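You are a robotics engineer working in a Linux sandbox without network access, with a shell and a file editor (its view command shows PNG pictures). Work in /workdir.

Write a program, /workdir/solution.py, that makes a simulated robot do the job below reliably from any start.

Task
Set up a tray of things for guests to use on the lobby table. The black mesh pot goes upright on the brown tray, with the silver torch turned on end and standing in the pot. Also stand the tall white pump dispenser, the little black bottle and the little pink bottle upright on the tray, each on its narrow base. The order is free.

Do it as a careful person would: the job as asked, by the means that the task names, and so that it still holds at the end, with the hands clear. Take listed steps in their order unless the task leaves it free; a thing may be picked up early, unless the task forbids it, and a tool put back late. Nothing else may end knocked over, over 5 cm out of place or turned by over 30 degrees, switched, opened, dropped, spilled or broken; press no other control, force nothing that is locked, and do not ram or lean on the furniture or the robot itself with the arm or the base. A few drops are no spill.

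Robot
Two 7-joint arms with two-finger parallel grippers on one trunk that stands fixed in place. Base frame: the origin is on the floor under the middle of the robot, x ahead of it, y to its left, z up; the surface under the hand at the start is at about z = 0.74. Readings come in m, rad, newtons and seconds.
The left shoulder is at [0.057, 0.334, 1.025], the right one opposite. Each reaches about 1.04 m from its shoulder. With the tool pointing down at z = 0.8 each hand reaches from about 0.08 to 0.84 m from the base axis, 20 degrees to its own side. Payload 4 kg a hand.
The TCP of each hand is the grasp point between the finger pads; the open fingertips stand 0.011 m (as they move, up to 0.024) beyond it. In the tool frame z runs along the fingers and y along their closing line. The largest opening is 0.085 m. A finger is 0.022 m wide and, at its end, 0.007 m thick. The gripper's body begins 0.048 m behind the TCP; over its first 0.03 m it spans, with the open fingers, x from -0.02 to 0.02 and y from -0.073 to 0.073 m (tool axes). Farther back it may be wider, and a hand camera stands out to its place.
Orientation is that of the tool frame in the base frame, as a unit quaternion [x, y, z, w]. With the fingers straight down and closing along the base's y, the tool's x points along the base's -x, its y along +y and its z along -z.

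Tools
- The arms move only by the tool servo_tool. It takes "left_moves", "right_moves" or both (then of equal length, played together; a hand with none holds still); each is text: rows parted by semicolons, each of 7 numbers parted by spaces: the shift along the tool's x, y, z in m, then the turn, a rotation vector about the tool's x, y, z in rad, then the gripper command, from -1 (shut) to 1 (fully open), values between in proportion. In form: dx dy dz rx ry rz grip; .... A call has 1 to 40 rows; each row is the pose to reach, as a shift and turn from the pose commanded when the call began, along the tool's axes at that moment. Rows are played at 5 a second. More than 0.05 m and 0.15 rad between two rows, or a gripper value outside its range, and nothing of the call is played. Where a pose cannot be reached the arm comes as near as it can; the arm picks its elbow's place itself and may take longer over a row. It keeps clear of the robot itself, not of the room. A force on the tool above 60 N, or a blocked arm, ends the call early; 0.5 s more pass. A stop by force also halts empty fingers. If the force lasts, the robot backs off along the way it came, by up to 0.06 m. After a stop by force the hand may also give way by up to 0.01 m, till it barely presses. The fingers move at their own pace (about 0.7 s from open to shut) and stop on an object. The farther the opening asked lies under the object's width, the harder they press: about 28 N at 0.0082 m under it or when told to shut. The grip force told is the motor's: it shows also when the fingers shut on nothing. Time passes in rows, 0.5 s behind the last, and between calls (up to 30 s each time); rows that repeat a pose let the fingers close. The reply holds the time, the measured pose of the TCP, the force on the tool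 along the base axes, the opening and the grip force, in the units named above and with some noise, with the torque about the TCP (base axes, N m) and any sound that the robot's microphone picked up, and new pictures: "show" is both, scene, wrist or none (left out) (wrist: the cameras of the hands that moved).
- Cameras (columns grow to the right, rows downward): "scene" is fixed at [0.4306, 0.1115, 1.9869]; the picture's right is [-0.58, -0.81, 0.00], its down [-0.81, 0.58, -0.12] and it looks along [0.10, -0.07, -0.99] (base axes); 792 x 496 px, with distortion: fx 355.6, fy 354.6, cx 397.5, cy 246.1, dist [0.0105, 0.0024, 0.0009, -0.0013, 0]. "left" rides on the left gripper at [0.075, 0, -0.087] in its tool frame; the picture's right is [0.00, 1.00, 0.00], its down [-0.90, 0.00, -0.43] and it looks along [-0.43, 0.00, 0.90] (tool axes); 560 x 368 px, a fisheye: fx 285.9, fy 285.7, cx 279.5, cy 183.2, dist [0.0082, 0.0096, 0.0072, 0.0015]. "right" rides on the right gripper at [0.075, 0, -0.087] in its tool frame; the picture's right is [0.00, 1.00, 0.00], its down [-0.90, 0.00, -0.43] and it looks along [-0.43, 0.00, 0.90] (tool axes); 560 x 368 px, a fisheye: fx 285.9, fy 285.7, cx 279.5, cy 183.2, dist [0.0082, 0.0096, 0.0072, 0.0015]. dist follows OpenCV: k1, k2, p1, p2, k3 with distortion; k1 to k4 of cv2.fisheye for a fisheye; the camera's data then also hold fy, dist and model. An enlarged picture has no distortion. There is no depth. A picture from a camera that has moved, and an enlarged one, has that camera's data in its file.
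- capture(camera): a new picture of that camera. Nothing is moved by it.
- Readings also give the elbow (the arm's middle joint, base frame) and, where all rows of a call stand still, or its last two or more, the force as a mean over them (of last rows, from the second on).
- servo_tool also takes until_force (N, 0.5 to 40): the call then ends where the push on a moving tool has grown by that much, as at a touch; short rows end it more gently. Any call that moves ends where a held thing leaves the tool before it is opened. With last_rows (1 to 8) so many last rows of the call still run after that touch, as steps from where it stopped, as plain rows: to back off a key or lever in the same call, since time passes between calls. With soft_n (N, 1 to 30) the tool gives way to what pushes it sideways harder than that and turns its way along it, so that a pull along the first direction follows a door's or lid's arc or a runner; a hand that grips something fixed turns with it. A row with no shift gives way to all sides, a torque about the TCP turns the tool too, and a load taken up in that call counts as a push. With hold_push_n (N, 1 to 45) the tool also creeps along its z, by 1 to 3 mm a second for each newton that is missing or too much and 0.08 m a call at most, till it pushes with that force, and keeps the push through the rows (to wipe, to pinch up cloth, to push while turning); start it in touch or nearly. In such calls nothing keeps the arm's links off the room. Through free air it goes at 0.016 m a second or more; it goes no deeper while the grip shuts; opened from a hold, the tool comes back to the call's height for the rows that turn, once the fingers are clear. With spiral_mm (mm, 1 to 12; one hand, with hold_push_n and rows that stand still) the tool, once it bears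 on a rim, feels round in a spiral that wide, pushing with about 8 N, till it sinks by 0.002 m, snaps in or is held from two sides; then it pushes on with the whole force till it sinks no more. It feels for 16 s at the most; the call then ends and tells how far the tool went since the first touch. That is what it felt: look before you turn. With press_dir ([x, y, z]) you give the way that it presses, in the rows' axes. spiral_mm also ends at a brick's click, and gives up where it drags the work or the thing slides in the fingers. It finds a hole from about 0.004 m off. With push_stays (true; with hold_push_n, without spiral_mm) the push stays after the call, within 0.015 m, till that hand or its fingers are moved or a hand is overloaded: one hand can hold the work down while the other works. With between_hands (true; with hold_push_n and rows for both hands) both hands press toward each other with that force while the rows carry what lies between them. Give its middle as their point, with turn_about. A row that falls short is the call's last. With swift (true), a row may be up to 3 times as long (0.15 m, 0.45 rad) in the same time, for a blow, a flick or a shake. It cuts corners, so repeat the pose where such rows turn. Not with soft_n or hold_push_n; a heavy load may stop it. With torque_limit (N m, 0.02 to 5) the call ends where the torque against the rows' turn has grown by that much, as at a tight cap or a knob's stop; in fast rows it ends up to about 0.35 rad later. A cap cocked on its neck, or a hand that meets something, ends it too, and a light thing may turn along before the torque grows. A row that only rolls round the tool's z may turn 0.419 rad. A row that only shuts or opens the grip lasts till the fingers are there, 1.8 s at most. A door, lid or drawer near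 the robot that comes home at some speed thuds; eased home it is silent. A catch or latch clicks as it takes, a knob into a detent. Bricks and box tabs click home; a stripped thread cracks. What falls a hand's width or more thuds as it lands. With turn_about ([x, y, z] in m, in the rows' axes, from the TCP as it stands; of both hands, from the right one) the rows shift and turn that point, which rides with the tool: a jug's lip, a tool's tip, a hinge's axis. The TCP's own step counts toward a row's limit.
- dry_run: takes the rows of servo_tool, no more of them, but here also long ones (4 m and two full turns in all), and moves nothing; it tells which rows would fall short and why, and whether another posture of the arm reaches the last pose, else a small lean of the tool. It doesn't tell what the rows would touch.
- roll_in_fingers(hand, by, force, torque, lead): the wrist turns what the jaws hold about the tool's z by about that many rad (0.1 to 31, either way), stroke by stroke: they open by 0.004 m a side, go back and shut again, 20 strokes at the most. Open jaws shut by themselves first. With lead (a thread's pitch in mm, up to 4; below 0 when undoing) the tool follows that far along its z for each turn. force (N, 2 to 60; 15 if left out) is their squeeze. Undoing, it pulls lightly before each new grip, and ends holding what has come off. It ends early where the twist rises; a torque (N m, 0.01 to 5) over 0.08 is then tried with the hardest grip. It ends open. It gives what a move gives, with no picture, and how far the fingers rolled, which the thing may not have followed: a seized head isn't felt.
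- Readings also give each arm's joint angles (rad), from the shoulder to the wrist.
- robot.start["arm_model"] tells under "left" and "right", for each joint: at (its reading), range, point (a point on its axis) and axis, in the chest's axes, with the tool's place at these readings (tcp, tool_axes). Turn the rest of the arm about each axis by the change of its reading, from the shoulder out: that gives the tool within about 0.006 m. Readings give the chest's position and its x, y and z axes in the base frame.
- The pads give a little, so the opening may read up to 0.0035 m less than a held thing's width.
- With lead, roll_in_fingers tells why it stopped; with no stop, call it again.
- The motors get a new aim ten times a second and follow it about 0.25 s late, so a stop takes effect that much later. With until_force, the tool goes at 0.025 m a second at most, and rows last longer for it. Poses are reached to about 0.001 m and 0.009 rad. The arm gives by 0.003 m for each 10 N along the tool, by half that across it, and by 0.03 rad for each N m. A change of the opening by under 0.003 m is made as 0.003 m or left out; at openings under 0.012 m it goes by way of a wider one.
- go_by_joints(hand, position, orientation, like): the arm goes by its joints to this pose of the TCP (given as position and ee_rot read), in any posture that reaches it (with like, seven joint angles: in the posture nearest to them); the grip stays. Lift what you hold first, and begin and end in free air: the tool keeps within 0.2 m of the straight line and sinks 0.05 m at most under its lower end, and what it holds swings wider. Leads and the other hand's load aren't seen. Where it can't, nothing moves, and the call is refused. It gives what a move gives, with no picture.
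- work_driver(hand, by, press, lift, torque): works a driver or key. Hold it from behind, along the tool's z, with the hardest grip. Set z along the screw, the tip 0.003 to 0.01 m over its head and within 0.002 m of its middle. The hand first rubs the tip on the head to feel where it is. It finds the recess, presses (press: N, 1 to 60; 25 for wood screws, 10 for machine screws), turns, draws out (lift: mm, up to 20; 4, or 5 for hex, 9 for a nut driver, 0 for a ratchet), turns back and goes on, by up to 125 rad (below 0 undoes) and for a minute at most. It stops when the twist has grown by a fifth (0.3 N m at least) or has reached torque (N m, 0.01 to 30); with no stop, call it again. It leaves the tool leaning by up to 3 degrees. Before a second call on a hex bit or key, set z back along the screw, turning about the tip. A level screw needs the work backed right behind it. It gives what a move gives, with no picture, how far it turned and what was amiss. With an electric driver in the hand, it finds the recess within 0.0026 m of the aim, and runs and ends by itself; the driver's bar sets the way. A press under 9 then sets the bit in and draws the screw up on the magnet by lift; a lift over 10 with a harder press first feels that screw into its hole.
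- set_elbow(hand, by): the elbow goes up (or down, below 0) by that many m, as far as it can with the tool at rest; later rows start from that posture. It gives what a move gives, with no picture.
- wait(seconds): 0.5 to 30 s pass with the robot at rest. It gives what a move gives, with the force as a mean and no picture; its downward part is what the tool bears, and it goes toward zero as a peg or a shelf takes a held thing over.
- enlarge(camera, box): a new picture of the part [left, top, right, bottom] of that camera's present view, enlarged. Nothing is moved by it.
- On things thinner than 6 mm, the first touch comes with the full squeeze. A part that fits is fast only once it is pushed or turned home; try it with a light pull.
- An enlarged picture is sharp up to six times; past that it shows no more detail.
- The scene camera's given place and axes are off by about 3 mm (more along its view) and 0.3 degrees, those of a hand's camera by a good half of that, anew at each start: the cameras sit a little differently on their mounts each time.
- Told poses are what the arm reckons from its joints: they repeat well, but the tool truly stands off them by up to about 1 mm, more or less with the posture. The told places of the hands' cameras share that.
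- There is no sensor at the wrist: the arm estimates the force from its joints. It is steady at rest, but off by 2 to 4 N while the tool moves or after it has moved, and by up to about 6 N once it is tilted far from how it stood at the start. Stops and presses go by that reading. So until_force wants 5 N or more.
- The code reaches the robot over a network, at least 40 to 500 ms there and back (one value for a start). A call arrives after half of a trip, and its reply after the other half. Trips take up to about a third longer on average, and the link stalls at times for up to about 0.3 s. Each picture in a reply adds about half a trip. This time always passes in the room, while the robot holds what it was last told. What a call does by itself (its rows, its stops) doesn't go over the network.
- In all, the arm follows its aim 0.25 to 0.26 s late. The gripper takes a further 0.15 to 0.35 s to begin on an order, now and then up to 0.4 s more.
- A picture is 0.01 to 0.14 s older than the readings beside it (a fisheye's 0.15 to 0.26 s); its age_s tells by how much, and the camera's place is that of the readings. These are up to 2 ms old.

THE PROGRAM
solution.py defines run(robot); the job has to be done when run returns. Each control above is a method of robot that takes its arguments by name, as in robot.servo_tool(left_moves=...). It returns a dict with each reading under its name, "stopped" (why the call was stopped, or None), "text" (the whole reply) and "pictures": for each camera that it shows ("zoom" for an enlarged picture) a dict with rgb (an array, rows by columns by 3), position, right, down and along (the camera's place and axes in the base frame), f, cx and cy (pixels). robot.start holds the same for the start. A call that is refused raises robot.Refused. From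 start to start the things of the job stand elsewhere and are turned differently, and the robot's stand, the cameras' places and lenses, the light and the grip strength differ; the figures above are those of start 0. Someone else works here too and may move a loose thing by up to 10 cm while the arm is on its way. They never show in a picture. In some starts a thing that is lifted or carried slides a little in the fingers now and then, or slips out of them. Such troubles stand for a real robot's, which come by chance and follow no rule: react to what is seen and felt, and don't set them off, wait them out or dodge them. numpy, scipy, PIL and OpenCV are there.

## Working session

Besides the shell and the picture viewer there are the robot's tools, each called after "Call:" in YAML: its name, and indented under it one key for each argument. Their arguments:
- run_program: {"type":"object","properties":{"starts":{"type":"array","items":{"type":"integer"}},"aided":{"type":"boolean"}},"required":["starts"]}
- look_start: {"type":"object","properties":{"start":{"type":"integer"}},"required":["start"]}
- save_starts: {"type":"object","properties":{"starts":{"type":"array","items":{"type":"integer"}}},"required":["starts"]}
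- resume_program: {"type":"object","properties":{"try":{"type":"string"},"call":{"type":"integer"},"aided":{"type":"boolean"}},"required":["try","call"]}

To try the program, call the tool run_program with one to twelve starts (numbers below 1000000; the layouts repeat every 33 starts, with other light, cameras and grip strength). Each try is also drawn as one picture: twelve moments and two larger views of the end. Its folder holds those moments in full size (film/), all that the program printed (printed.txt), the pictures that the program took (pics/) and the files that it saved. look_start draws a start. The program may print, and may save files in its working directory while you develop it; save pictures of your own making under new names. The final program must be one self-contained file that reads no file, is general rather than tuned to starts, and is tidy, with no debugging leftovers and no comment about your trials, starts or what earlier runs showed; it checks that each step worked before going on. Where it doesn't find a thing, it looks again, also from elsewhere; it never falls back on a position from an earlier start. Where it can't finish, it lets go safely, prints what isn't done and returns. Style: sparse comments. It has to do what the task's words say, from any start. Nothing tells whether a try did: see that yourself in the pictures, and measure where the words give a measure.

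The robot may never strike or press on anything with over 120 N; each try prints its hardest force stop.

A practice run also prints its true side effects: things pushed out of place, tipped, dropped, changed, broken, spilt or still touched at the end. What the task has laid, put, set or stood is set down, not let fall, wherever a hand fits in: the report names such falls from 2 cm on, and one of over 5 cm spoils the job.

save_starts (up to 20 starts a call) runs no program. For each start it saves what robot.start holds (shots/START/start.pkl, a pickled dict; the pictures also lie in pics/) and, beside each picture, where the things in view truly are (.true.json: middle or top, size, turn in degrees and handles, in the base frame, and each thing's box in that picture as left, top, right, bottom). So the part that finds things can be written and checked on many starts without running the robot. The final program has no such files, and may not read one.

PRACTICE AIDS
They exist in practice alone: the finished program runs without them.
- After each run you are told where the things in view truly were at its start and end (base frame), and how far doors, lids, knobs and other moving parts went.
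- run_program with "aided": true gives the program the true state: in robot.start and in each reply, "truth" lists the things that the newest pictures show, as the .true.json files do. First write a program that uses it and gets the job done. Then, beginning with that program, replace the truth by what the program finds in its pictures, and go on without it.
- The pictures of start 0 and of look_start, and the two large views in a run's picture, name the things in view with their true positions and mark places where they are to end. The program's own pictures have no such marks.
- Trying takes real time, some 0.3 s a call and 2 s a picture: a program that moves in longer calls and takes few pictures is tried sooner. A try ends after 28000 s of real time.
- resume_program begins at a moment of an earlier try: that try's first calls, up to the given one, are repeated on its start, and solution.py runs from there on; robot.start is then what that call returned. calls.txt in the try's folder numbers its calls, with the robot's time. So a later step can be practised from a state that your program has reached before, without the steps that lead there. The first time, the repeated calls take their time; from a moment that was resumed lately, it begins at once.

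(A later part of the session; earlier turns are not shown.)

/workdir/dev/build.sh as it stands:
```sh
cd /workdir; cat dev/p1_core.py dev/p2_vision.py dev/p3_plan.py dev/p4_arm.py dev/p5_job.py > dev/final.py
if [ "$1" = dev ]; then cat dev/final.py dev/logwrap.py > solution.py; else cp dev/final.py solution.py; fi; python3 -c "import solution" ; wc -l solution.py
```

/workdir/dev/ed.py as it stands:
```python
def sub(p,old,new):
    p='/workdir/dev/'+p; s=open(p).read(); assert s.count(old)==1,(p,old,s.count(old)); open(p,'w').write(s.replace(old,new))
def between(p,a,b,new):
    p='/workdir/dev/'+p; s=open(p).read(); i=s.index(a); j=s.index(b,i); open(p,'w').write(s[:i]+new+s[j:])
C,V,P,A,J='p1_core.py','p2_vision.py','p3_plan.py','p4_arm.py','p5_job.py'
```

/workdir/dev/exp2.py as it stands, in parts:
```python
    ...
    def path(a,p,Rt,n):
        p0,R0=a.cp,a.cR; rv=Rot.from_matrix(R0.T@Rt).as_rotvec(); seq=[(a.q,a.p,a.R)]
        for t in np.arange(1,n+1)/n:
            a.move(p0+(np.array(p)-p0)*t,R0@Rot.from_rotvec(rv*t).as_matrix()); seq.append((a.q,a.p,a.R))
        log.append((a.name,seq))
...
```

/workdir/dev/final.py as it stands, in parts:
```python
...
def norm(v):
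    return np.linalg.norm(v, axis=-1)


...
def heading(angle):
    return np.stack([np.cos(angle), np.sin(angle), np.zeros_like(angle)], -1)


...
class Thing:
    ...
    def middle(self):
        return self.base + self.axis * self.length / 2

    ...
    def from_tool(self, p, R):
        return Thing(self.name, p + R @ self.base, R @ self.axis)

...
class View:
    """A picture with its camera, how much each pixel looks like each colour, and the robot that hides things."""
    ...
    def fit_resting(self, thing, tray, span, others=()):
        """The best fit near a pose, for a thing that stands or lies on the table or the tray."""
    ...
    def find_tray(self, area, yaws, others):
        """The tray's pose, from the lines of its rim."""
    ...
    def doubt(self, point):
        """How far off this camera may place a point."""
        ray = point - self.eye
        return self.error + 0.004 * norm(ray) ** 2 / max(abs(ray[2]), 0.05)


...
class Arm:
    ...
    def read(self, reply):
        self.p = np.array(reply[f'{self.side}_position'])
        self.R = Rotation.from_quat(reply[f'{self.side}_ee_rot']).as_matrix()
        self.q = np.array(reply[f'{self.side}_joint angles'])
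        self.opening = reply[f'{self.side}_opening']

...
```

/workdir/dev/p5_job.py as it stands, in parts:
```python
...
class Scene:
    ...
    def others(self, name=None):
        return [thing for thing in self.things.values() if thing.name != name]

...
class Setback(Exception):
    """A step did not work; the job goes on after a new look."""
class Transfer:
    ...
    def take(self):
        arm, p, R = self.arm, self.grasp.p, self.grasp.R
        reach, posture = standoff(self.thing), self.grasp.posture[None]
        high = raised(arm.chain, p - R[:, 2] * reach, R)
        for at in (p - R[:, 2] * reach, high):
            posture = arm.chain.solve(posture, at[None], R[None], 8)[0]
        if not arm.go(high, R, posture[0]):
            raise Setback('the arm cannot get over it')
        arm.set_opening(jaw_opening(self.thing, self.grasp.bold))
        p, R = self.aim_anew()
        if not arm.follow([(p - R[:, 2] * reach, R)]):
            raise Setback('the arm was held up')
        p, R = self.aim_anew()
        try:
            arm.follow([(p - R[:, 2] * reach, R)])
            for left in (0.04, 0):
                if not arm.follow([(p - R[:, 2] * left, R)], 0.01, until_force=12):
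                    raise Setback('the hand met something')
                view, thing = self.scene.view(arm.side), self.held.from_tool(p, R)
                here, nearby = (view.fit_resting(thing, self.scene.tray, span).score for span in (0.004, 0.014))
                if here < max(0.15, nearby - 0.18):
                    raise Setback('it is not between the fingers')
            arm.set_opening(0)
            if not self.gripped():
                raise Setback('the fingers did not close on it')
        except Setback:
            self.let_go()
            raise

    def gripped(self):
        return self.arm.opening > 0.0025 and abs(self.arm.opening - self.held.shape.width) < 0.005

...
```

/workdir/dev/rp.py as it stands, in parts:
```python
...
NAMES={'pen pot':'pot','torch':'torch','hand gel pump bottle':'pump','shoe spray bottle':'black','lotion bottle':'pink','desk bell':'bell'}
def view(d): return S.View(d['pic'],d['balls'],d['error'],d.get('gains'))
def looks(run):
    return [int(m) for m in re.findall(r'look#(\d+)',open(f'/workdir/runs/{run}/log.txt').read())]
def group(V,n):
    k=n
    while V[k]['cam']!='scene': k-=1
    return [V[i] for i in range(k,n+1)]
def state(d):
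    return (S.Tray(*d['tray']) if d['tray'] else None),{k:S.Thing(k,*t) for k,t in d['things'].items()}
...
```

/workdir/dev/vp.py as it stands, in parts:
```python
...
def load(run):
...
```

Call:
resume_program:
  try: "013_start105"
  call: 135
  aided: true

```text
start 105: the program ran to its end; ended at 243 s after 24 calls; force stops 0; side effects: none; picture: runs/022_start105/film.png
truly, at the start (base frame, m): pen pot middle [0.66, 0.154, 0.789], turned -173.0 degrees; guest room tray middle [0.469, 0.038, 0.75], turned 86.0 degrees; torch middle [0.277, 0.071, 0.762], turned 89.0 degrees; hand gel pump bottle middle [0.627, -0.124, 0.825], turned -2.0 degrees; shoe spray bottle middle [0.426, -0.219, 0.787], turned -28.0 degrees; lotion bottle middle [0.216, -0.243, 0.787], turned -50.0 degrees; hand gel pump middle [0.627, -0.133, 0.934], slid to -0.0 (shut 0.0, open 0.014); desk bell middle [0.741, -0.21, 0.771], turned -90.0 degrees
truly, at the end (base frame, m): pen pot middle [0.513, 0.105, 0.793], turned 163.0 degrees; guest room tray middle [0.469, 0.038, 0.75], turned 86.0 degrees; torch middle [0.519, 0.116, 0.83], turned -87.0 degrees; dryer stand middle [4.962, 1.406, 0.631], turned -90.0 degrees; hand gel pump bottle middle [0.621, -0.154, 0.825], turned 1.0 degrees; shoe spray bottle middle [0.426, -0.219, 0.787], turned -28.0 degrees; lotion bottle middle [0.216, -0.243, 0.787], turned -50.0 degrees; hand gel pump middle [0.621, -0.163, 0.934], slid to -0.0 (shut 0.0, open 0.014); desk bell middle [0.741, -0.21, 0.771], turned -90.0 degrees
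truly, parts that move: hand gel pump slides from 0 (shut) to 14 (open) mm: -0 at the start, -0 to -0 on the way, -0 at the end
slip [ 0.6244 -0.1205  0.9083] 0.0251 [([0.623, -0.136, 0.829], 11, 1.0)]
down [ 0.6248 -0.1209  0.9081] 0.0251 [([0.623, -0.136, 0.829], 12, 1.0)]
before [ 0.625  -0.1218  0.9078] 0.0335 [([0.623, -0.137, 0.829], 11, 1.0)]
after False [ 0.6257 -0.121   0.9056] 0.0335 [([0.624, -0.138, 0.829], 11, 1.0)]
before [ 0.6257 -0.121   0.9054] 0.0707 [([0.624, -0.139, 0.829], 11, 1.0)]
after True [ 0.6243 -0.1272  0.8843] 0.0707 [([0.621, -0.154, 0.826], 0, 1.0)]
before [ 0.6241 -0.127   0.8841] 0.0853 [([0.621, -0.154, 0.826], 0, 1.0)]
after True [ 0.6206 -0.1606  0.8595] 0.0853 [([0.621, -0.154, 0.825], 0, 1.0)]
before [ 0.6206 -0.1605  0.8596] 0.0853 [([0.621, -0.154, 0.825], 0, 1.0)]
after True [ 0.6105 -0.2552  0.8921] 0.0853 [([0.621, -0.154, 0.825], 0, 1.0)]
before [ 0.6105 -0.2552  0.8921] 0.0853 [([0.621, -0.154, 0.825], 0, 1.0)]
after True [ 0.611  -0.2544  1.0801] 0.0853 [([0.621, -0.154, 0.825], 0, 1.0)]
```

Call:
resume_program:
  try: "017_start232"
  call: 123
  aided: true

```text
start 232: the program ran to its end; ended at 313 s after 24 calls; force stops 0; side effects: none; picture: runs/023_start232/film.png
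truly, at the start (base frame, m): pen pot middle [0.563, 0.237, 0.789], turned -111.0 degrees; guest room tray middle [0.574, 0.002, 0.75], turned 86.0 degrees; torch middle [0.328, 0.075, 0.762], turned 116.0 degrees; hand gel pump bottle middle [0.838, 0.182, 0.825], turned 0.0 degrees; shoe spray bottle middle [0.397, -0.196, 0.787], turned 43.0 degrees; lotion bottle middle [0.295, -0.193, 0.787], turned 178.0 degrees
truly, at the end (base frame, m): pen pot middle [0.613, 0.064, 0.793], turned -130.0 degrees; guest room tray middle [0.574, 0.002, 0.75], turned 86.0 degrees; torch middle [0.612, 0.059, 0.83], turned 69.0 degrees; dryer stand middle [5.012, 1.406, 0.631], turned -90.0 degrees; hand gel pump bottle middle [0.838, 0.176, 0.825], turned 6.0 degrees; shoe spray bottle middle [0.397, -0.196, 0.787], turned 43.0 degrees; lotion bottle middle [0.295, -0.193, 0.787], turned 178.0 degrees; hand gel pump middle [0.839, 0.167, 0.934], slid to -0.0 (shut 0.0, open 0.014)
truly, parts that move: hand gel pump slides from 0 (shut) to 14 (open) mm: 0.5 at the start, -0 to 0.6 on the way, -0 at the end
slip [0.8398 0.1821 0.9427] 0.0272 [([0.841, 0.179, 0.846], 2, 6.0)]
down [0.8403 0.1816 0.9222] 0.0272 [([0.84, 0.179, 0.826], 2, 6.0)]
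before [0.8396 0.1821 0.9217] 0.0352 [([0.84, 0.177, 0.826], 1, 6.0)]
after True [0.8396 0.1822 0.9128] 0.0352 [([0.838, 0.177, 0.826], 0, 6.0)]
before [0.8396 0.1822 0.9128] 0.07 [([0.838, 0.176, 0.825], 0, 6.0)]
after True [0.8339 0.1821 0.8975] 0.07 [([0.838, 0.176, 0.825], 0, 6.0)]
before [0.8339 0.182  0.8979] 0.0853 [([0.838, 0.176, 0.825], 0, 6.0)]
after True [0.7995 0.1818 0.8596] 0.0853 [([0.838, 0.176, 0.825], 0, 6.0)]
before [0.7996 0.1818 0.8598] 0.0853 [([0.838, 0.176, 0.825], 0, 6.0)]
after True [0.7052 0.1826 0.8941] 0.0853 [([0.838, 0.176, 0.825], 0, 6.0)]
before [0.7052 0.1826 0.8941] 0.0853 [([0.838, 0.176, 0.825], 0, 6.0)]
after True [0.7061 0.1821 1.0805] 0.0853 [([0.838, 0.176, 0.825], 0, 6.0)]
```

Call:
resume_program:
  try: "016_start219"
  call: 102
  aided: true

```text
start 219: the program ran to its end; ended at 192 s after 24 calls; force stops 0; side effects: none; picture: runs/024_start219/film.png
truly, at the start (base frame, m): pen pot middle [0.405, 0.326, 0.789], turned -135.0 degrees; guest room tray middle [0.666, 0.091, 0.75], turned 19.0 degrees; torch middle [0.356, 0.114, 0.762], turned 53.0 degrees; hand gel pump bottle middle [0.818, -0.105, 0.825], turned 168.0 degrees; shoe spray bottle middle [0.536, -0.183, 0.787], turned -173.0 degrees; lotion bottle middle [0.362, -0.103, 0.787], turned 55.0 degrees; hand gel pump middle [0.82, -0.096, 0.934], slid to -0.0 (shut 0.0, open 0.014)
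truly, at the end (base frame, m): pen pot middle [0.6, 0.112, 0.793], turned -163.0 degrees; guest room tray middle [0.666, 0.091, 0.75], turned 19.0 degrees; torch middle [0.599, 0.112, 0.83], turned -84.0 degrees; dryer stand middle [4.962, 1.406, 0.631], turned -90.0 degrees; hand gel pump bottle middle [0.82, -0.108, 0.825], turned 163.0 degrees; shoe spray bottle middle [0.536, -0.183, 0.787], turned -173.0 degrees; lotion bottle middle [0.362, -0.103, 0.787], turned 55.0 degrees; hand gel pump middle [0.823, -0.099, 0.934], slid to -0.0 (shut 0.0, open 0.014); desk bell middle [0.867, -0.21, 0.771], turned -90.0 degrees
truly, parts that move: hand gel pump slides from 0 (shut) to 14 (open) mm: -0 at the start, -0 to -0 on the way, -0 at the end
slip [ 0.8175 -0.1056  0.9099] 0.0256 [([0.821, -0.108, 0.826], 0, 162.0)]
down [ 0.8181 -0.1062  0.9099] 0.0256 [([0.821, -0.108, 0.826], 0, 163.0)]
before [ 0.8172 -0.1066  0.91  ] 0.034 [([0.82, -0.108, 0.825], 0, 163.0)]
after True [ 0.8178 -0.1064  0.9077] 0.034 [([0.821, -0.108, 0.825], 0, 163.0)]
before [ 0.8178 -0.1064  0.9078] 0.07 [([0.82, -0.108, 0.825], 0, 163.0)]
after True [ 0.8108 -0.1035  0.8851] 0.07 [([0.82, -0.108, 0.825], 0, 163.0)]
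before [ 0.811  -0.1035  0.8862] 0.0848 [([0.82, -0.108, 0.825], 0, 163.0)]
after True [ 0.7798 -0.0902  0.8589] 0.0848 [([0.82, -0.108, 0.825], 0, 163.0)]
before [ 0.7799 -0.0901  0.8591] 0.0848 [([0.82, -0.108, 0.825], 0, 163.0)]
after True [ 0.6938 -0.0517  0.8918] 0.0848 [([0.82, -0.108, 0.825], 0, 163.0)]
before [ 0.6938 -0.0517  0.8918] 0.0848 [([0.82, -0.108, 0.825], 0, 163.0)]
after True [ 0.6949 -0.0522  1.0815] 0.0848 [([0.82, -0.108, 0.825], 0, 163.0)]
```

```bash
cd /workdir; grep -n "look#\|PINK\|BLACK\|PUMP\|touch" runs/017_start224/log.txt | tail -14 | cut -c1-170; python3 dev/show.py 017_start224:99,100,101,102,103,104,105; grep -h "look#" runs/01[467]*/log.txt | grep -o "tray [0-9.]* e[0-9]*" | awk '{print $3}' | sort | uniq -c | sort -k2.2 -n | tr '\n' ' '
```

```text
46:[139 290s]   look#76 tray 0.78 e5 |pump 0.77 e0 |black 0.75 e3 |pink 0.77 e2 |torch 0.77 e3 |pot 0.70 e3 |bell 0.68 e2
47:[139 290s] BLACK left cost 1.5 tilt 40 cam 1   [ 0.452 -0.371  0.74 ] [0. 0. 1.]
48:[144 304s]   look#79 tray 0.73 e5 |pump 0.78 e1 |black 0.70 e2 |pink 0.77 e2 |torch 0.80 e5 |pot 0.68 e4 |bell 0.69 e3
49:[148 309s]   look#82 tray 0.78 e5 |pump 0.77 e2 |black 0.74 e2 |pink 0.81 e2 |torch 0.86 e5 |pot 0.69 e0 |bell 0.70 e3
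58:[172 338s]   look#95 tray 0.76 e5 |pump 0.76 e3 |pink 0.74 e1 |torch 0.86 e5 |pot 0.72 e1 |bell 0.67 e4
59:[173 346s]    touch True dz 0 op 0.0312
60:[180 363s]   look#98 tray 0.75 e5 |pump 0.77 e2 |black 0.75 e3 |pink 0.77 e2 |torch 0.77 e6 |pot 0.70 e1 |bell 0.69 e2
61:[180 363s] PINK left cost 1.3 tilt 20 cam 1   [ 0.305 -0.143  0.74 ] [0. 0. 1.]
62:[185 375s]   look#101 tray 0.79 e5 |pump 0.77 e2 |black 0.71 e2 |pink 0.76 e1 |torch 0.88 e5 |pot 0.70 e4 |bell 0.69 e3
63:[189 380s]   look#104 tray 0.78 e16 |pump 0.77 e3 |black 0.73 e2 |pink 0.77 e1 |torch 0.86 e5 |pot 0.69 e4 |bell 0.67 e3
71:[211 407s]   look#116 tray 0.74 e6 |pump 0.77 e2 |black 0.74 e3 |torch 0.74 e5 |pot 0.69 e3 |bell 0.69 e4
75:[220 415s]   look#122 tray 0.71 e6 |pump 0.77 e2 |black 0.75 e4 |torch 0.72 e5 |pot 0.70 e3 |bell 0.69 e4
76:[221 423s]    touch True dz 0 op 0.0315
77:[228 437s]   look#125 tray 0.72 e7 |pump 0.78 e2 |black 0.74 e4 |pink 0.72 e1 |torch 0.77 e5 |pot 0.69 e3 |bell 0.69 e2
      1 e10       1 e11       1 e16       1 e22       1 e247       6 e9      10 e8      17 e0      27 e7      37 e6      55 e5      91 e1     148 e4     162 e3     170 e2 
```

View /workdir/v/a.png

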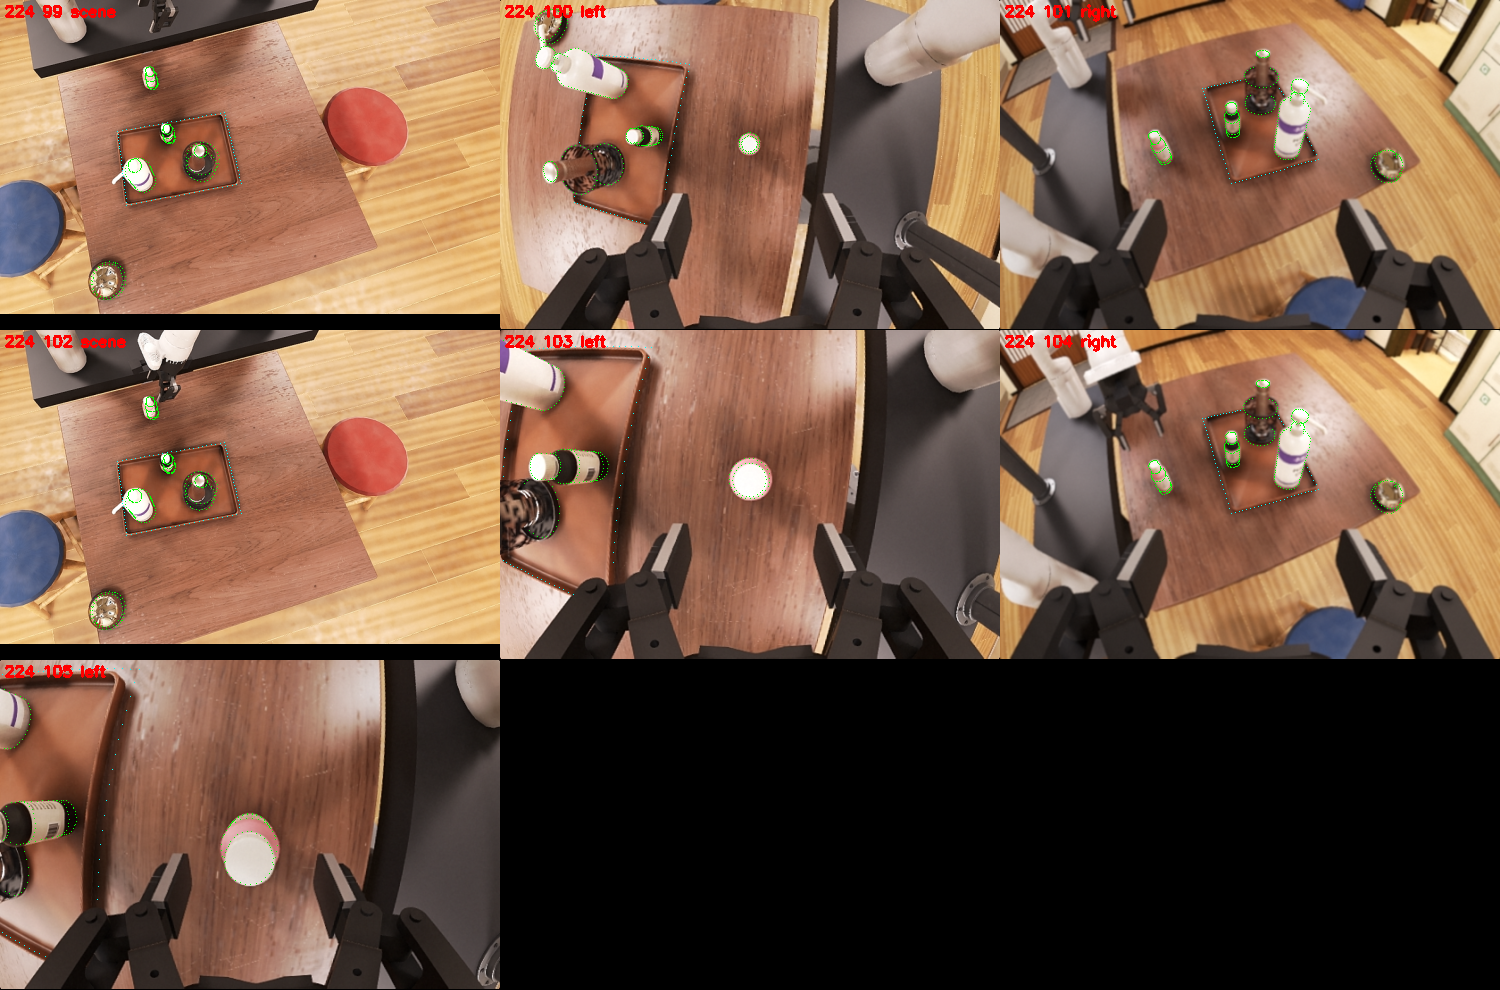

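```bash
cd /workdir; export OMP_NUM_THREADS=1 OPENBLAS_NUM_THREADS=1; cat dev/vp.py | head -30; cat > dev/ev11.py <<'E'
import sys,glob,os,pickle; sys.path.insert(0,'/workdir/dev')
from rp import *
out=[]
runs=sorted(os.path.basename(p) for p in glob.glob('/workdir/runs/01[467]_*'))[int(sys.argv[1])::2]
for run in runs:
    st,V=load(run); gains={}
    for n in looks(run)[1:]:
        g=group(V,n); d=g[0]; x=d['truth'].get('guest room tray')
        if not x or not d['tray']: continue
        vs=[]
        for e in g:
            v=S.View(e['pic'],e['balls'],e['error'],gains.get(e['cam'])); gains[e['cam']]=v.gains; vs.append(v)
        tray,T=state(d); others=list(T.values())
        if d['load'] and d['load'][0] not in T: others.append(S.Thing(*d['load']))
        area,yaws=[(c-.015,c+.015) for c in tray.centre],tray.yaw+np.radians([-3,0,3])
        fits=[v.find_tray(area,yaws,others) for v in vs]
        out.append((run,n,np.array(x['centre'][:2]),[(e['cam'],f.score,f.seen,f.thing.centre,v.doubt(np.append(tray.centre,.74))) for e,v,f in zip(g,vs,fits)]))
pickle.dump(out,open(f'/tmp/tr{sys.argv[1]}.pkl','wb'))
E
(python3 dev/ev11.py 0 & python3 dev/ev11.py 1; wait) 2>&1 | tail; cat > /tmp/b.py <<'E'
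import pickle,numpy as np
D=pickle.load(open('/tmp/tr0.pkl','rb'))+pickle.load(open('/tmp/tr1.pkl','rb'))
print(len(D))
for lo,hi in ((.35,.5),(.5,.6),(.6,.7),(.7,.8),(.8,.9),(.9,1.01)):
  for cam in ('scene','hand'):
    e=np.array([np.linalg.norm(f[3]-t)*1000 for _,_,t,F in D for f in F if lo<f[2]<=hi and (f[0]=='scene')==(cam=='scene')])
    if len(e): print(lo,cam,len(e),np.percentile(e,[50,90,99,100]).round(1))
def ev(w):
    E=[]
    for r,n,t,F in D:
        F=[f for f in F if f[2]>.35]
        if not F: continue
        s,v,c,d=(np.array([f[k] for f in F]) for k in (1,2,3,4)); W=w(s,v,d)+1e-9; E.append((np.linalg.norm(W@c/W.sum()-t)*1000,r,n))
    e=np.array([x[0] for x in E]); print(np.percentile(e,[50,90,99,100]).round(1),[(round(a),b,c) for a,b,c in sorted(E)[-4:]])
ev(lambda s,v,d:(v*s*s/d)**2)
ev(lambda s,v,d:(v*s*s/d)**2*(v>.7*v.max()))
ev(lambda s,v,d:(v*s*s/d)**2*(v>.8*v.max()))
ev(lambda s,v,d:(v*v*s*s/d)**2)
ev(lambda s,v,d:(v*s*s)**2)
E
python3 /tmp/b.py
```

```text
import pickle,sys
sys.path.insert(0,'/workdir/dev')
import numpy as np, cv2
def load(run):
    f=open(f'/workdir/runs/{run}/views.pkl','rb'); start=pickle.load(f); out={}
    while True:
        try: d=pickle.load(f)
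        except Exception: break
        out[d['n']]=d
    import final as S
    G={d['cam']:S.View(d['pic'],d['balls'],0).gains for d in list(out.values())[:3]}
    for d in out.values(): d['gains']=G[d['cam']]
    return start,out
696
0.35 scene 24 [ 7.4 13.7 33.7 37.3]
0.35 hand 137 [  7.2  23.6  33.8 265.5]
0.5 scene 28 [ 7.8 10.5 11.6 12. ]
0.5 hand 103 [ 3.5  9.2 16.4 19.1]
0.6 scene 42 [  6.3   9.9 151.8 250. ]
0.6 hand 211 [ 4.2  8.2 15.6 24. ]
0.7 scene 104 [ 6.3  9.9 11.4 12.7]
0.7 hand 290 [ 4.6  8.2 11.7 18.2]
0.8 scene 149 [ 6.4 10.1 11.2 11.6]
0.8 hand 310 [ 4.6  8.4 13.9 15.8]
0.9 scene 337 [ 6.4  9.6 11.7 12.5]
0.9 hand 123 [ 5.   8.3 13.6 13.9]
[  3.3   6.3   9.3 265.1] [(16, '017_start224', 104), (22, '014_start105', 72), (37, '014_start105', 78), (265, '014_start105', 88)]
[  3.6   6.8   9.8 250. ] [(16, '017_start224', 104), (22, '014_start105', 72), (37, '014_start105', 78), (250, '014_start105', 88)]
[  4.    7.7  10.7 250. ] [(12, '017_start233', 58), (22, '014_start105', 72), (37, '014_start105', 78), (250, '014_start105', 88)]
[  3.6   6.5   9.2 264.4] [(14, '017_start224', 104), (22, '014_start105', 72), (37, '014_start105', 78), (264, '014_start105', 88)]
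[  3.9   6.7   9.  264.2] [(11, '017_start224', 104), (22, '014_start105', 72), (37, '014_start105', 78), (264, '014_start105', 88)]
```

```bash
cd /workdir; python3 dev/an.py 017 | cut -c1-200 | tail -n +81; sed -n 1,16p runs/017_start233/log.txt | cut -c1-200; python3 dev/show.py 017_start233:8,10,11,12 017_start228:8,10 017_start232:8,10
```

```text
[132 299s] look#69 tray 0.79 e2 |pump? 0.29(0.9) MISSING 
[134 312s] look#70 tray 0.78 e2 |pump? 0.28 MISSING 
[137 335s] look#71 tray 0.77 e2 |pump? 0.30 MISSING 
[140 358s] look#72 tray 0.76 e1 |pump? 0.28 MISSING 
[143 382s] look#73 tray 0.76 e1 |pump? 0.27 MISSING 
[144 397s] BLACK left cost 0.8 tilt 20 cam 1 [ 0.399 -0.196 0.74 ] [0. 0. 1.]
[149 410s] look#76 tray 0.78 e1 |pump 0.00(0.0) MISSING 
[153 414s] look#79 tray 0.79 e1 |pump 0.00(0.0) MISSING |pot? 0.56 e1 
[177 446s] look#92 tray 0.75 e1 |pump 0.00(0.0) MISSING 
[185 471s] look#95 tray 0.76 e2 |pump? 0.27 MISSING 
[190 486s] look#98 tray 0.77 e2 |pump 0.00(0.0) MISSING 
[194 490s] look#101 tray 0.74 e2 |pump 0.00(0.0) MISSING |pot? 0.55 e2 
[222 527s] look#116 tray 0.73 e2 |pump 0.00(0.0) MISSING 
[230 549s] look#119 tray 0.76 e3 |pump? 0.27 MISSING 
== 017_start233 [231 367s] real 1596s cpu 44s {'po
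[6 9s] POT left cost 0.8 tilt 15 cam 1 [0.557 0.25 0.74 ] [0. 0. 1.]
[15 44s] look#9 tray 0.79 e4 
[19 51s] SETBACK the hand met something
[26 67s] look#13 tray 0.81 e4 |pot? 0.65 e1 
[26 67s] POT left cost 0.8 tilt 15 cam 1 [0.493 0.234 0.74 ] [0. 0. 1.]
[96 158s] look#52 tray 0.78 e1 |pot? 0.54(0.9) e4 
== 017_start234 [198 338s] real 1364s cpu 38s {'po
[54 110s] look#30 tray 0.76 e3 |pink? 0.59 e0 
[141 247s] leg#76 True 0.71@5 op 0.0312 rel [-7. -1. 17.] tilt 1 foot 0.777
[154 261s] touch True dz 9 op 0.0312
== 017_start235 [214 377s] real 1418s cpu 37s {'po
[61 117s] look#34 tray 0.76 e3 |torch? 0.61 e4L 
[6 9s]   look#3 tray 0.80 e4 |pump? 0.73 e7 |black? 0.71 e2 |pink? 0.77 e2 |torch? 0.80 e4L |pot? 0.66 e4 |bell? 0.69 
[6 9s] POT left cost 0.8 tilt 15 cam 1   [0.557 0.25  0.74 ] [0. 0. 1.]
[11 41s]   look#6 tray 0.79 e4 |pump 0.67 e3 |black 0.70 e2 |pink 0.78 e1 |torch 0.78 e3L |pot 0.61 e2 |bell 0.70 
[15 44s]   look#9 tray 0.79 e4 |pump 0.72 e4 |black 0.69 e3 |pink 0.78 e1 |torch 0.77 e5L |pot 0.65 e2 |bell 0.69 
[19 51s] SETBACK the hand met something
[26 67s]   look#13 tray 0.81 e4 |pump 0.73 e6 |black 0.71 e3 |pink 0.78 e2 |torch 0.80 e3L |pot? 0.65 e1 |bell 0.68 
[26 67s] POT left cost 0.8 tilt 15 cam 1   [0.493 0.234 0.74 ] [0. 0. 1.]
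[31 81s]   look#16 tray 0.82 e4 |pump 0.73 e3 |black 0.71 e2 |pink 0.78 e2 |torch 0.80 e4L |pot 0.64 e1 |bell 0.70 
[35 84s]   look#19 tray 0.79 e4 |pump 0.73 e3 |black 0.70 e3 |pink 0.78 e1 |torch 0.78 e5L |pot 0.66 e1 |bell 0.68 
[41 94s]    shut op 0.0064 rel [ -7. -37.  40.] tilt 1 foot 0.74
[44 96s]    leg#23 True 0.86@0 op 0.0064 rel [ -7. -38.  41.] tilt 1 foot 0.786
[46 98s]    leg#24 True 0.87@0 op 0.0064 rel [ -7. -38.  40.] tilt 1 foot 0.786
[48 99s]    leg#25 True 0.91@0 op 0.0064 rel [ -7. -38.  40.] tilt 1 foot 0.786
[50 100s]    leg#26 True 0.90@0 op 0.0064 rel [ -6. -38.  40.] tilt 1 foot 0.786
[52 102s]    leg#27 True 0.92@0 op 0.0064 rel [ -7. -38.  41.] tilt 1 foot 0.786
[54 103s]    leg#28 True 0.88@0 op 0.0064 rel [ -7. -37.  40.] tilt 1 foot 0.786
```

View /workdir/v/a.png

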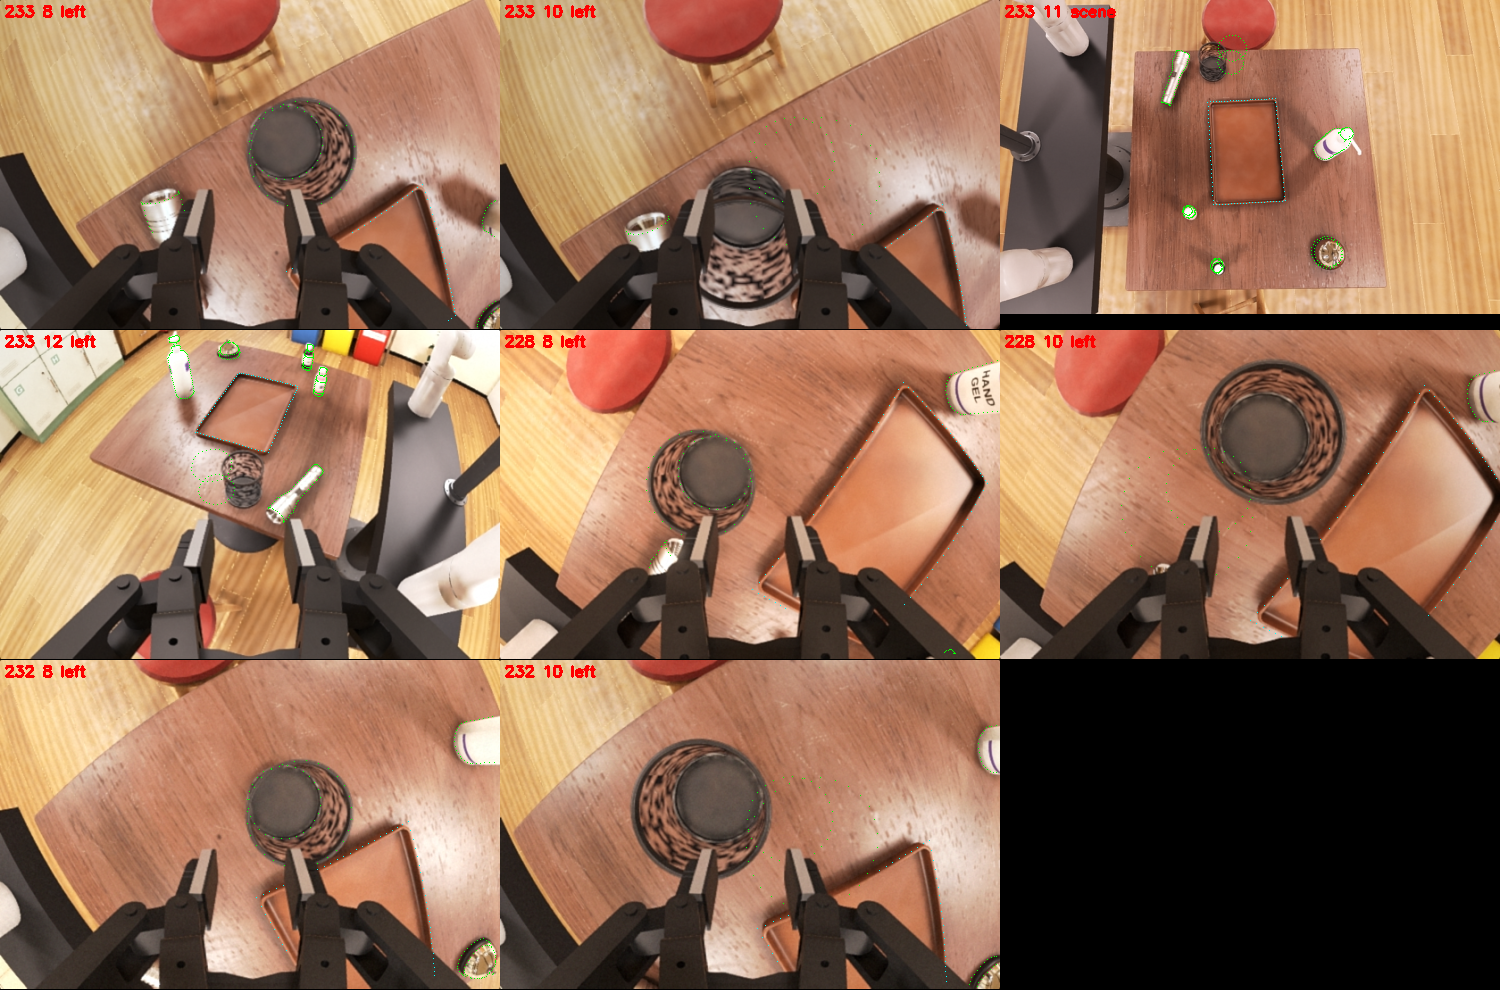

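```bash
cd /workdir; export OMP_NUM_THREADS=1 OPENBLAS_NUM_THREADS=1; cat > dev/ev12.py <<'E'
import sys,glob,os,pickle; sys.path.insert(0,'/workdir/dev')
from rp import *
out=[]; rng=np.random.default_rng(0)
runs=sorted(os.path.basename(p) for p in glob.glob('/workdir/runs/01[4567]_*'))[int(sys.argv[1])::2]
for run in runs:
    try: st,V=load(run)
    except Exception as e: print(run,e); continue
    L=looks(run)
    for n in L:
        if n+1 not in V or V[n+1]['cam']=='scene' or not V[n+1]['load'] or V[n+1]['load'][0] not in V[n+1]['things']: continue
        d=V[n+1]; name=d['load'][0]; tray,T=state(d); t=T[name]; side=d['cam']
        if np.linalg.norm(d['arms'][side][0]-t.middle)>.15: continue
        own=[e for e in group(V,n) if e['cam']==side][0]
        x=next((v for k,v in d['truth'].items() if NAMES.get(k)==name),None)
        moved=np.linalg.norm(t.middle[:2]-x['centre'][:2])
        row=[]
        for e in [own,d]+([V[n+2]] if n+2 in V and V[n+2]['cam']==side else []):
            v=view(e); a=[v.fit_resting(t,tray,s).score for s in (.004,.014,.03)]
            f=[]
            for k in range(3):
                o=S.heading(rng.uniform(0,7))*rng.uniform(.025,.1); t2=S.Thing(name,t.base+o,t.axis)
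                f.append(v.fit_resting(t2,tray,.004).score)
            row.append((a,f,np.linalg.norm(e['arms'][side][0]-t.middle)))
        out.append((run,n+1,name+'L'*int(t.lying),moved,row))
pickle.dump(out,open(f'/tmp/tk{sys.argv[1]}.pkl','wb'))
E
(python3 dev/ev12.py 0 & python3 dev/ev12.py 1; wait) 2>&1 | tail; cat > /tmp/b.py <<'E'
import pickle,numpy as np
np.set_printoptions(precision=2,suppress=True,linewidth=200)
D=pickle.load(open('/tmp/tk0.pkl','rb'))+pickle.load(open('/tmp/tk1.pkl','rb'))
print(len(D))
for name in sorted({d[2] for d in D}):
    G=[d for d in D if d[2]==name and d[3]<.012]
    for k in range(3):
        a=np.array([d[4][k][0] for d in G if len(d[4])>k]); f=np.array([d[4][k][1] for d in G if len(d[4])>k]).ravel(); b=np.array([d[4][0][0][0] for d in G if len(d[4])>k])
        if len(a): print(name,k,len(a),'here',np.percentile(a[:,0],[0,10,50]),'ratio',np.percentile(a[:,0]/b,[0,10,50]),'near-here',np.max(a[:,1]-a[:,0]).round(2),np.max(a[:,2]-a[:,0]).round(2),'false',np.percentile(f,[50,90,100]))
for d in D:
    if d[3]>=.012: print(d[:4],[np.array(r[0]) for r in d[4]])
E
python3 /tmp/b.py
```

```text
185
black 0 35 here [0.71 0.73 0.81] ratio [1. 1. 1.] near-here 0.01 0.01 false [0.08 0.14 0.3 ]
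black 1 35 here [0.57 0.66 0.76] ratio [0.78 0.86 0.94] near-here 0.02 0.01 false [0.11 0.17 0.36]
black 2 33 here [0.42 0.52 0.73] ratio [0.57 0.71 0.87] near-here 0.03 0.03 false [0.12 0.21 0.36]
blackL 0 2 here [0.73 0.74 0.77] ratio [1. 1. 1.] near-here 0.0 0.0 false [0.17 0.23 0.29]
blackL 1 2 here [0.73 0.73 0.75] ratio [0.89 0.91 0.97] near-here 0.01 -0.01 false [0.17 0.23 0.25]
blackL 2 2 here [0.69 0.69 0.71] ratio [0.84 0.86 0.93] near-here 0.01 0.01 false [0.13 0.19 0.21]
pink 0 35 here [0.36 0.57 0.76] ratio [1. 1. 1.] near-here 0.05 0.05 false [0.08 0.12 0.27]
pink 1 35 here [0.27 0.56 0.72] ratio [0.46 0.84 0.95] near-here 0.07 0.06 false [0.08 0.12 0.27]
pink 2 32 here [0.28 0.55 0.69] ratio [0.4  0.8  0.91] near-here 0.06 0.07 false [0.09 0.16 0.21]
pinkL 0 2 here [0.66 0.66 0.69] ratio [1. 1. 1.] near-here 0.0 -0.0 false [0.12 0.17 0.18]
pinkL 1 2 here [0.58 0.6  0.67] ratio [0.8  0.84 0.98] near-here 0.0 0.0 false [0.08 0.12 0.15]
pinkL 2 2 here [0.52 0.53 0.59] ratio [0.72 0.75 0.86] near-here 0.0 -0.0 false [0.15 0.19 0.21]
pot 0 34 here [0.56 0.6  0.65] ratio [1. 1. 1.] near-here 0.01 0.01 false [0.16 0.25 0.38]
pot 1 34 here [0.58 0.65 0.71] ratio [0.93 1.03 1.08] near-here 0.03 0.03 false [0.18 0.32 0.38]
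pot 2 33 here [0.57 0.63 0.7 ] ratio [0.99 1.01 1.07] near-here 0.01 0.01 false [0.19 0.35 0.43]
potL 0 1 here [0.79 0.79 0.79] ratio [1. 1. 1.] near-here 0.0 0.0 false [0.23 0.35 0.38]
potL 1 1 here [0.62 0.62 0.62] ratio [0.78 0.78 0.78] near-here 0.01 -0.0 false [0.36 0.52 0.56]
potL 2 1 here [0.64 0.64 0.64] ratio [0.82 0.82 0.82] near-here 0.06 0.04 false [0.3  0.34 0.35]
pump 0 36 here [0.48 0.54 0.62] ratio [1. 1. 1.] near-here 0.01 0.01 false [0.18 0.29 0.37]
pump 1 36 here [0.37 0.39 0.54] ratio [0.55 0.68 0.9 ] near-here 0.02 0.01 false [0.18 0.28 0.34]
pump 2 34 here [0.32 0.36 0.41] ratio [0.48 0.61 0.68] near-here 0.03 0.02 false [0.18 0.27 0.32]
torchL 0 32 here [0.53 0.6  0.69] ratio [1. 1. 1.] near-here 0.0 0.0 false [0.19 0.36 0.5 ]
torchL 1 32 here [0.5  0.53 0.63] ratio [0.74 0.82 0.95] near-here 0.01 0.01 false [0.21 0.34 0.43]
torchL 2 32 here [0.44 0.47 0.54] ratio [0.66 0.7  0.81] near-here 0.1 0.1 false [0.22 0.35 0.46]
('014_start216', 32, 'torchL', np.float64(0.013883468646685092)) [array([0.6 , 0.67, 0.67]), array([0.48, 0.46, 0.45]), array([0.46, 0.57, 0.49])]
('017_start232', 10, 'pot', np.float64(0.07203122867376055)) [array([0.7 , 0.69, 0.69]), array([0.13, 0.16, 0.74])]
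('014_start213', 10, 'pot', np.float64(0.08144644258684378)) [array([0.77, 0.76, 0.76]), array([0.11, 0.15, 0.2 ])]
('014_start215', 30, 'torchL', np.float64(0.03553714570796508)) [array([0.48, 0.5 , 0.55]), array([0.44, 0.45, 0.51]), array([0.45, 0.51, 0.57])]
('015_start215', 23, 'pumpL', np.float64(0.014683781478228776)) [array([0.92, 0.92, 0.92]), array([0.76, 0.77, 0.75]), array([0.74, 0.77, 0.73])]
('016_start208', 32, 'torchL', np.float64(0.08654723552763187)) [array([0.62, 0.62, 0.62]), array([0.25, 0.44, 0.45])]
('017_start228', 10, 'pot', np.float64(0.07030487147886148)) [array([0.64, 0.64, 0.64]), array([0.11, 0.1 , 0.23])]
('017_start233', 10, 'pot', np.float64(0.06313067588091736)) [array([0.68, 0.67, 0.68]), array([0.15, 0.17, 0.4 ])]
```

```bash
cd /workdir; cat > /tmp/e.py <<'E'
exec(open('/workdir/dev/ed.py').read())
sub(J, '''                view, thing = self.scene.view(arm.side), self.held.from_tool(p, R)
                here, nearby = (view.fit_resting(thing, self.scene.tray, span).score for span in (0.004, 0.014))
                if here < max(0.15, nearby - 0.18):
                    raise Setback('it is not between the fingers')
''', '''                if not self.still_there(self.held.from_tool(p, R)):
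                    raise Setback('it is not between the fingers')
''')
sub(J, '''    def gripped(self):''', '''    def still_there(self, thing):
        """Whether the hand's camera, from close by, shows the thing where it is expected."""
        view = self.scene.view(self.arm.side)
        here, nearby = (view.fit_resting(thing, self.scene.tray, span).score for span in (0.004, 0.014))
        bar = {'pot': 0.4, 'pump': 0.23}.get(thing.name, 0.3 if thing.lying else 0.17)
        return here > max(bar, nearby - 0.18)

    def gripped(self):''')
E
python3 /tmp/e.py; sh dev/build.sh dev; export OMP_NUM_THREADS=1 OPENBLAS_NUM_THREADS=1; python3 dev/fake.py 014_start212 | tail -2; rm -rf runs/01[0-7]*/pics
```

```text
1431 solution.py
pink left 1.7 0.0
The tray is set.
```

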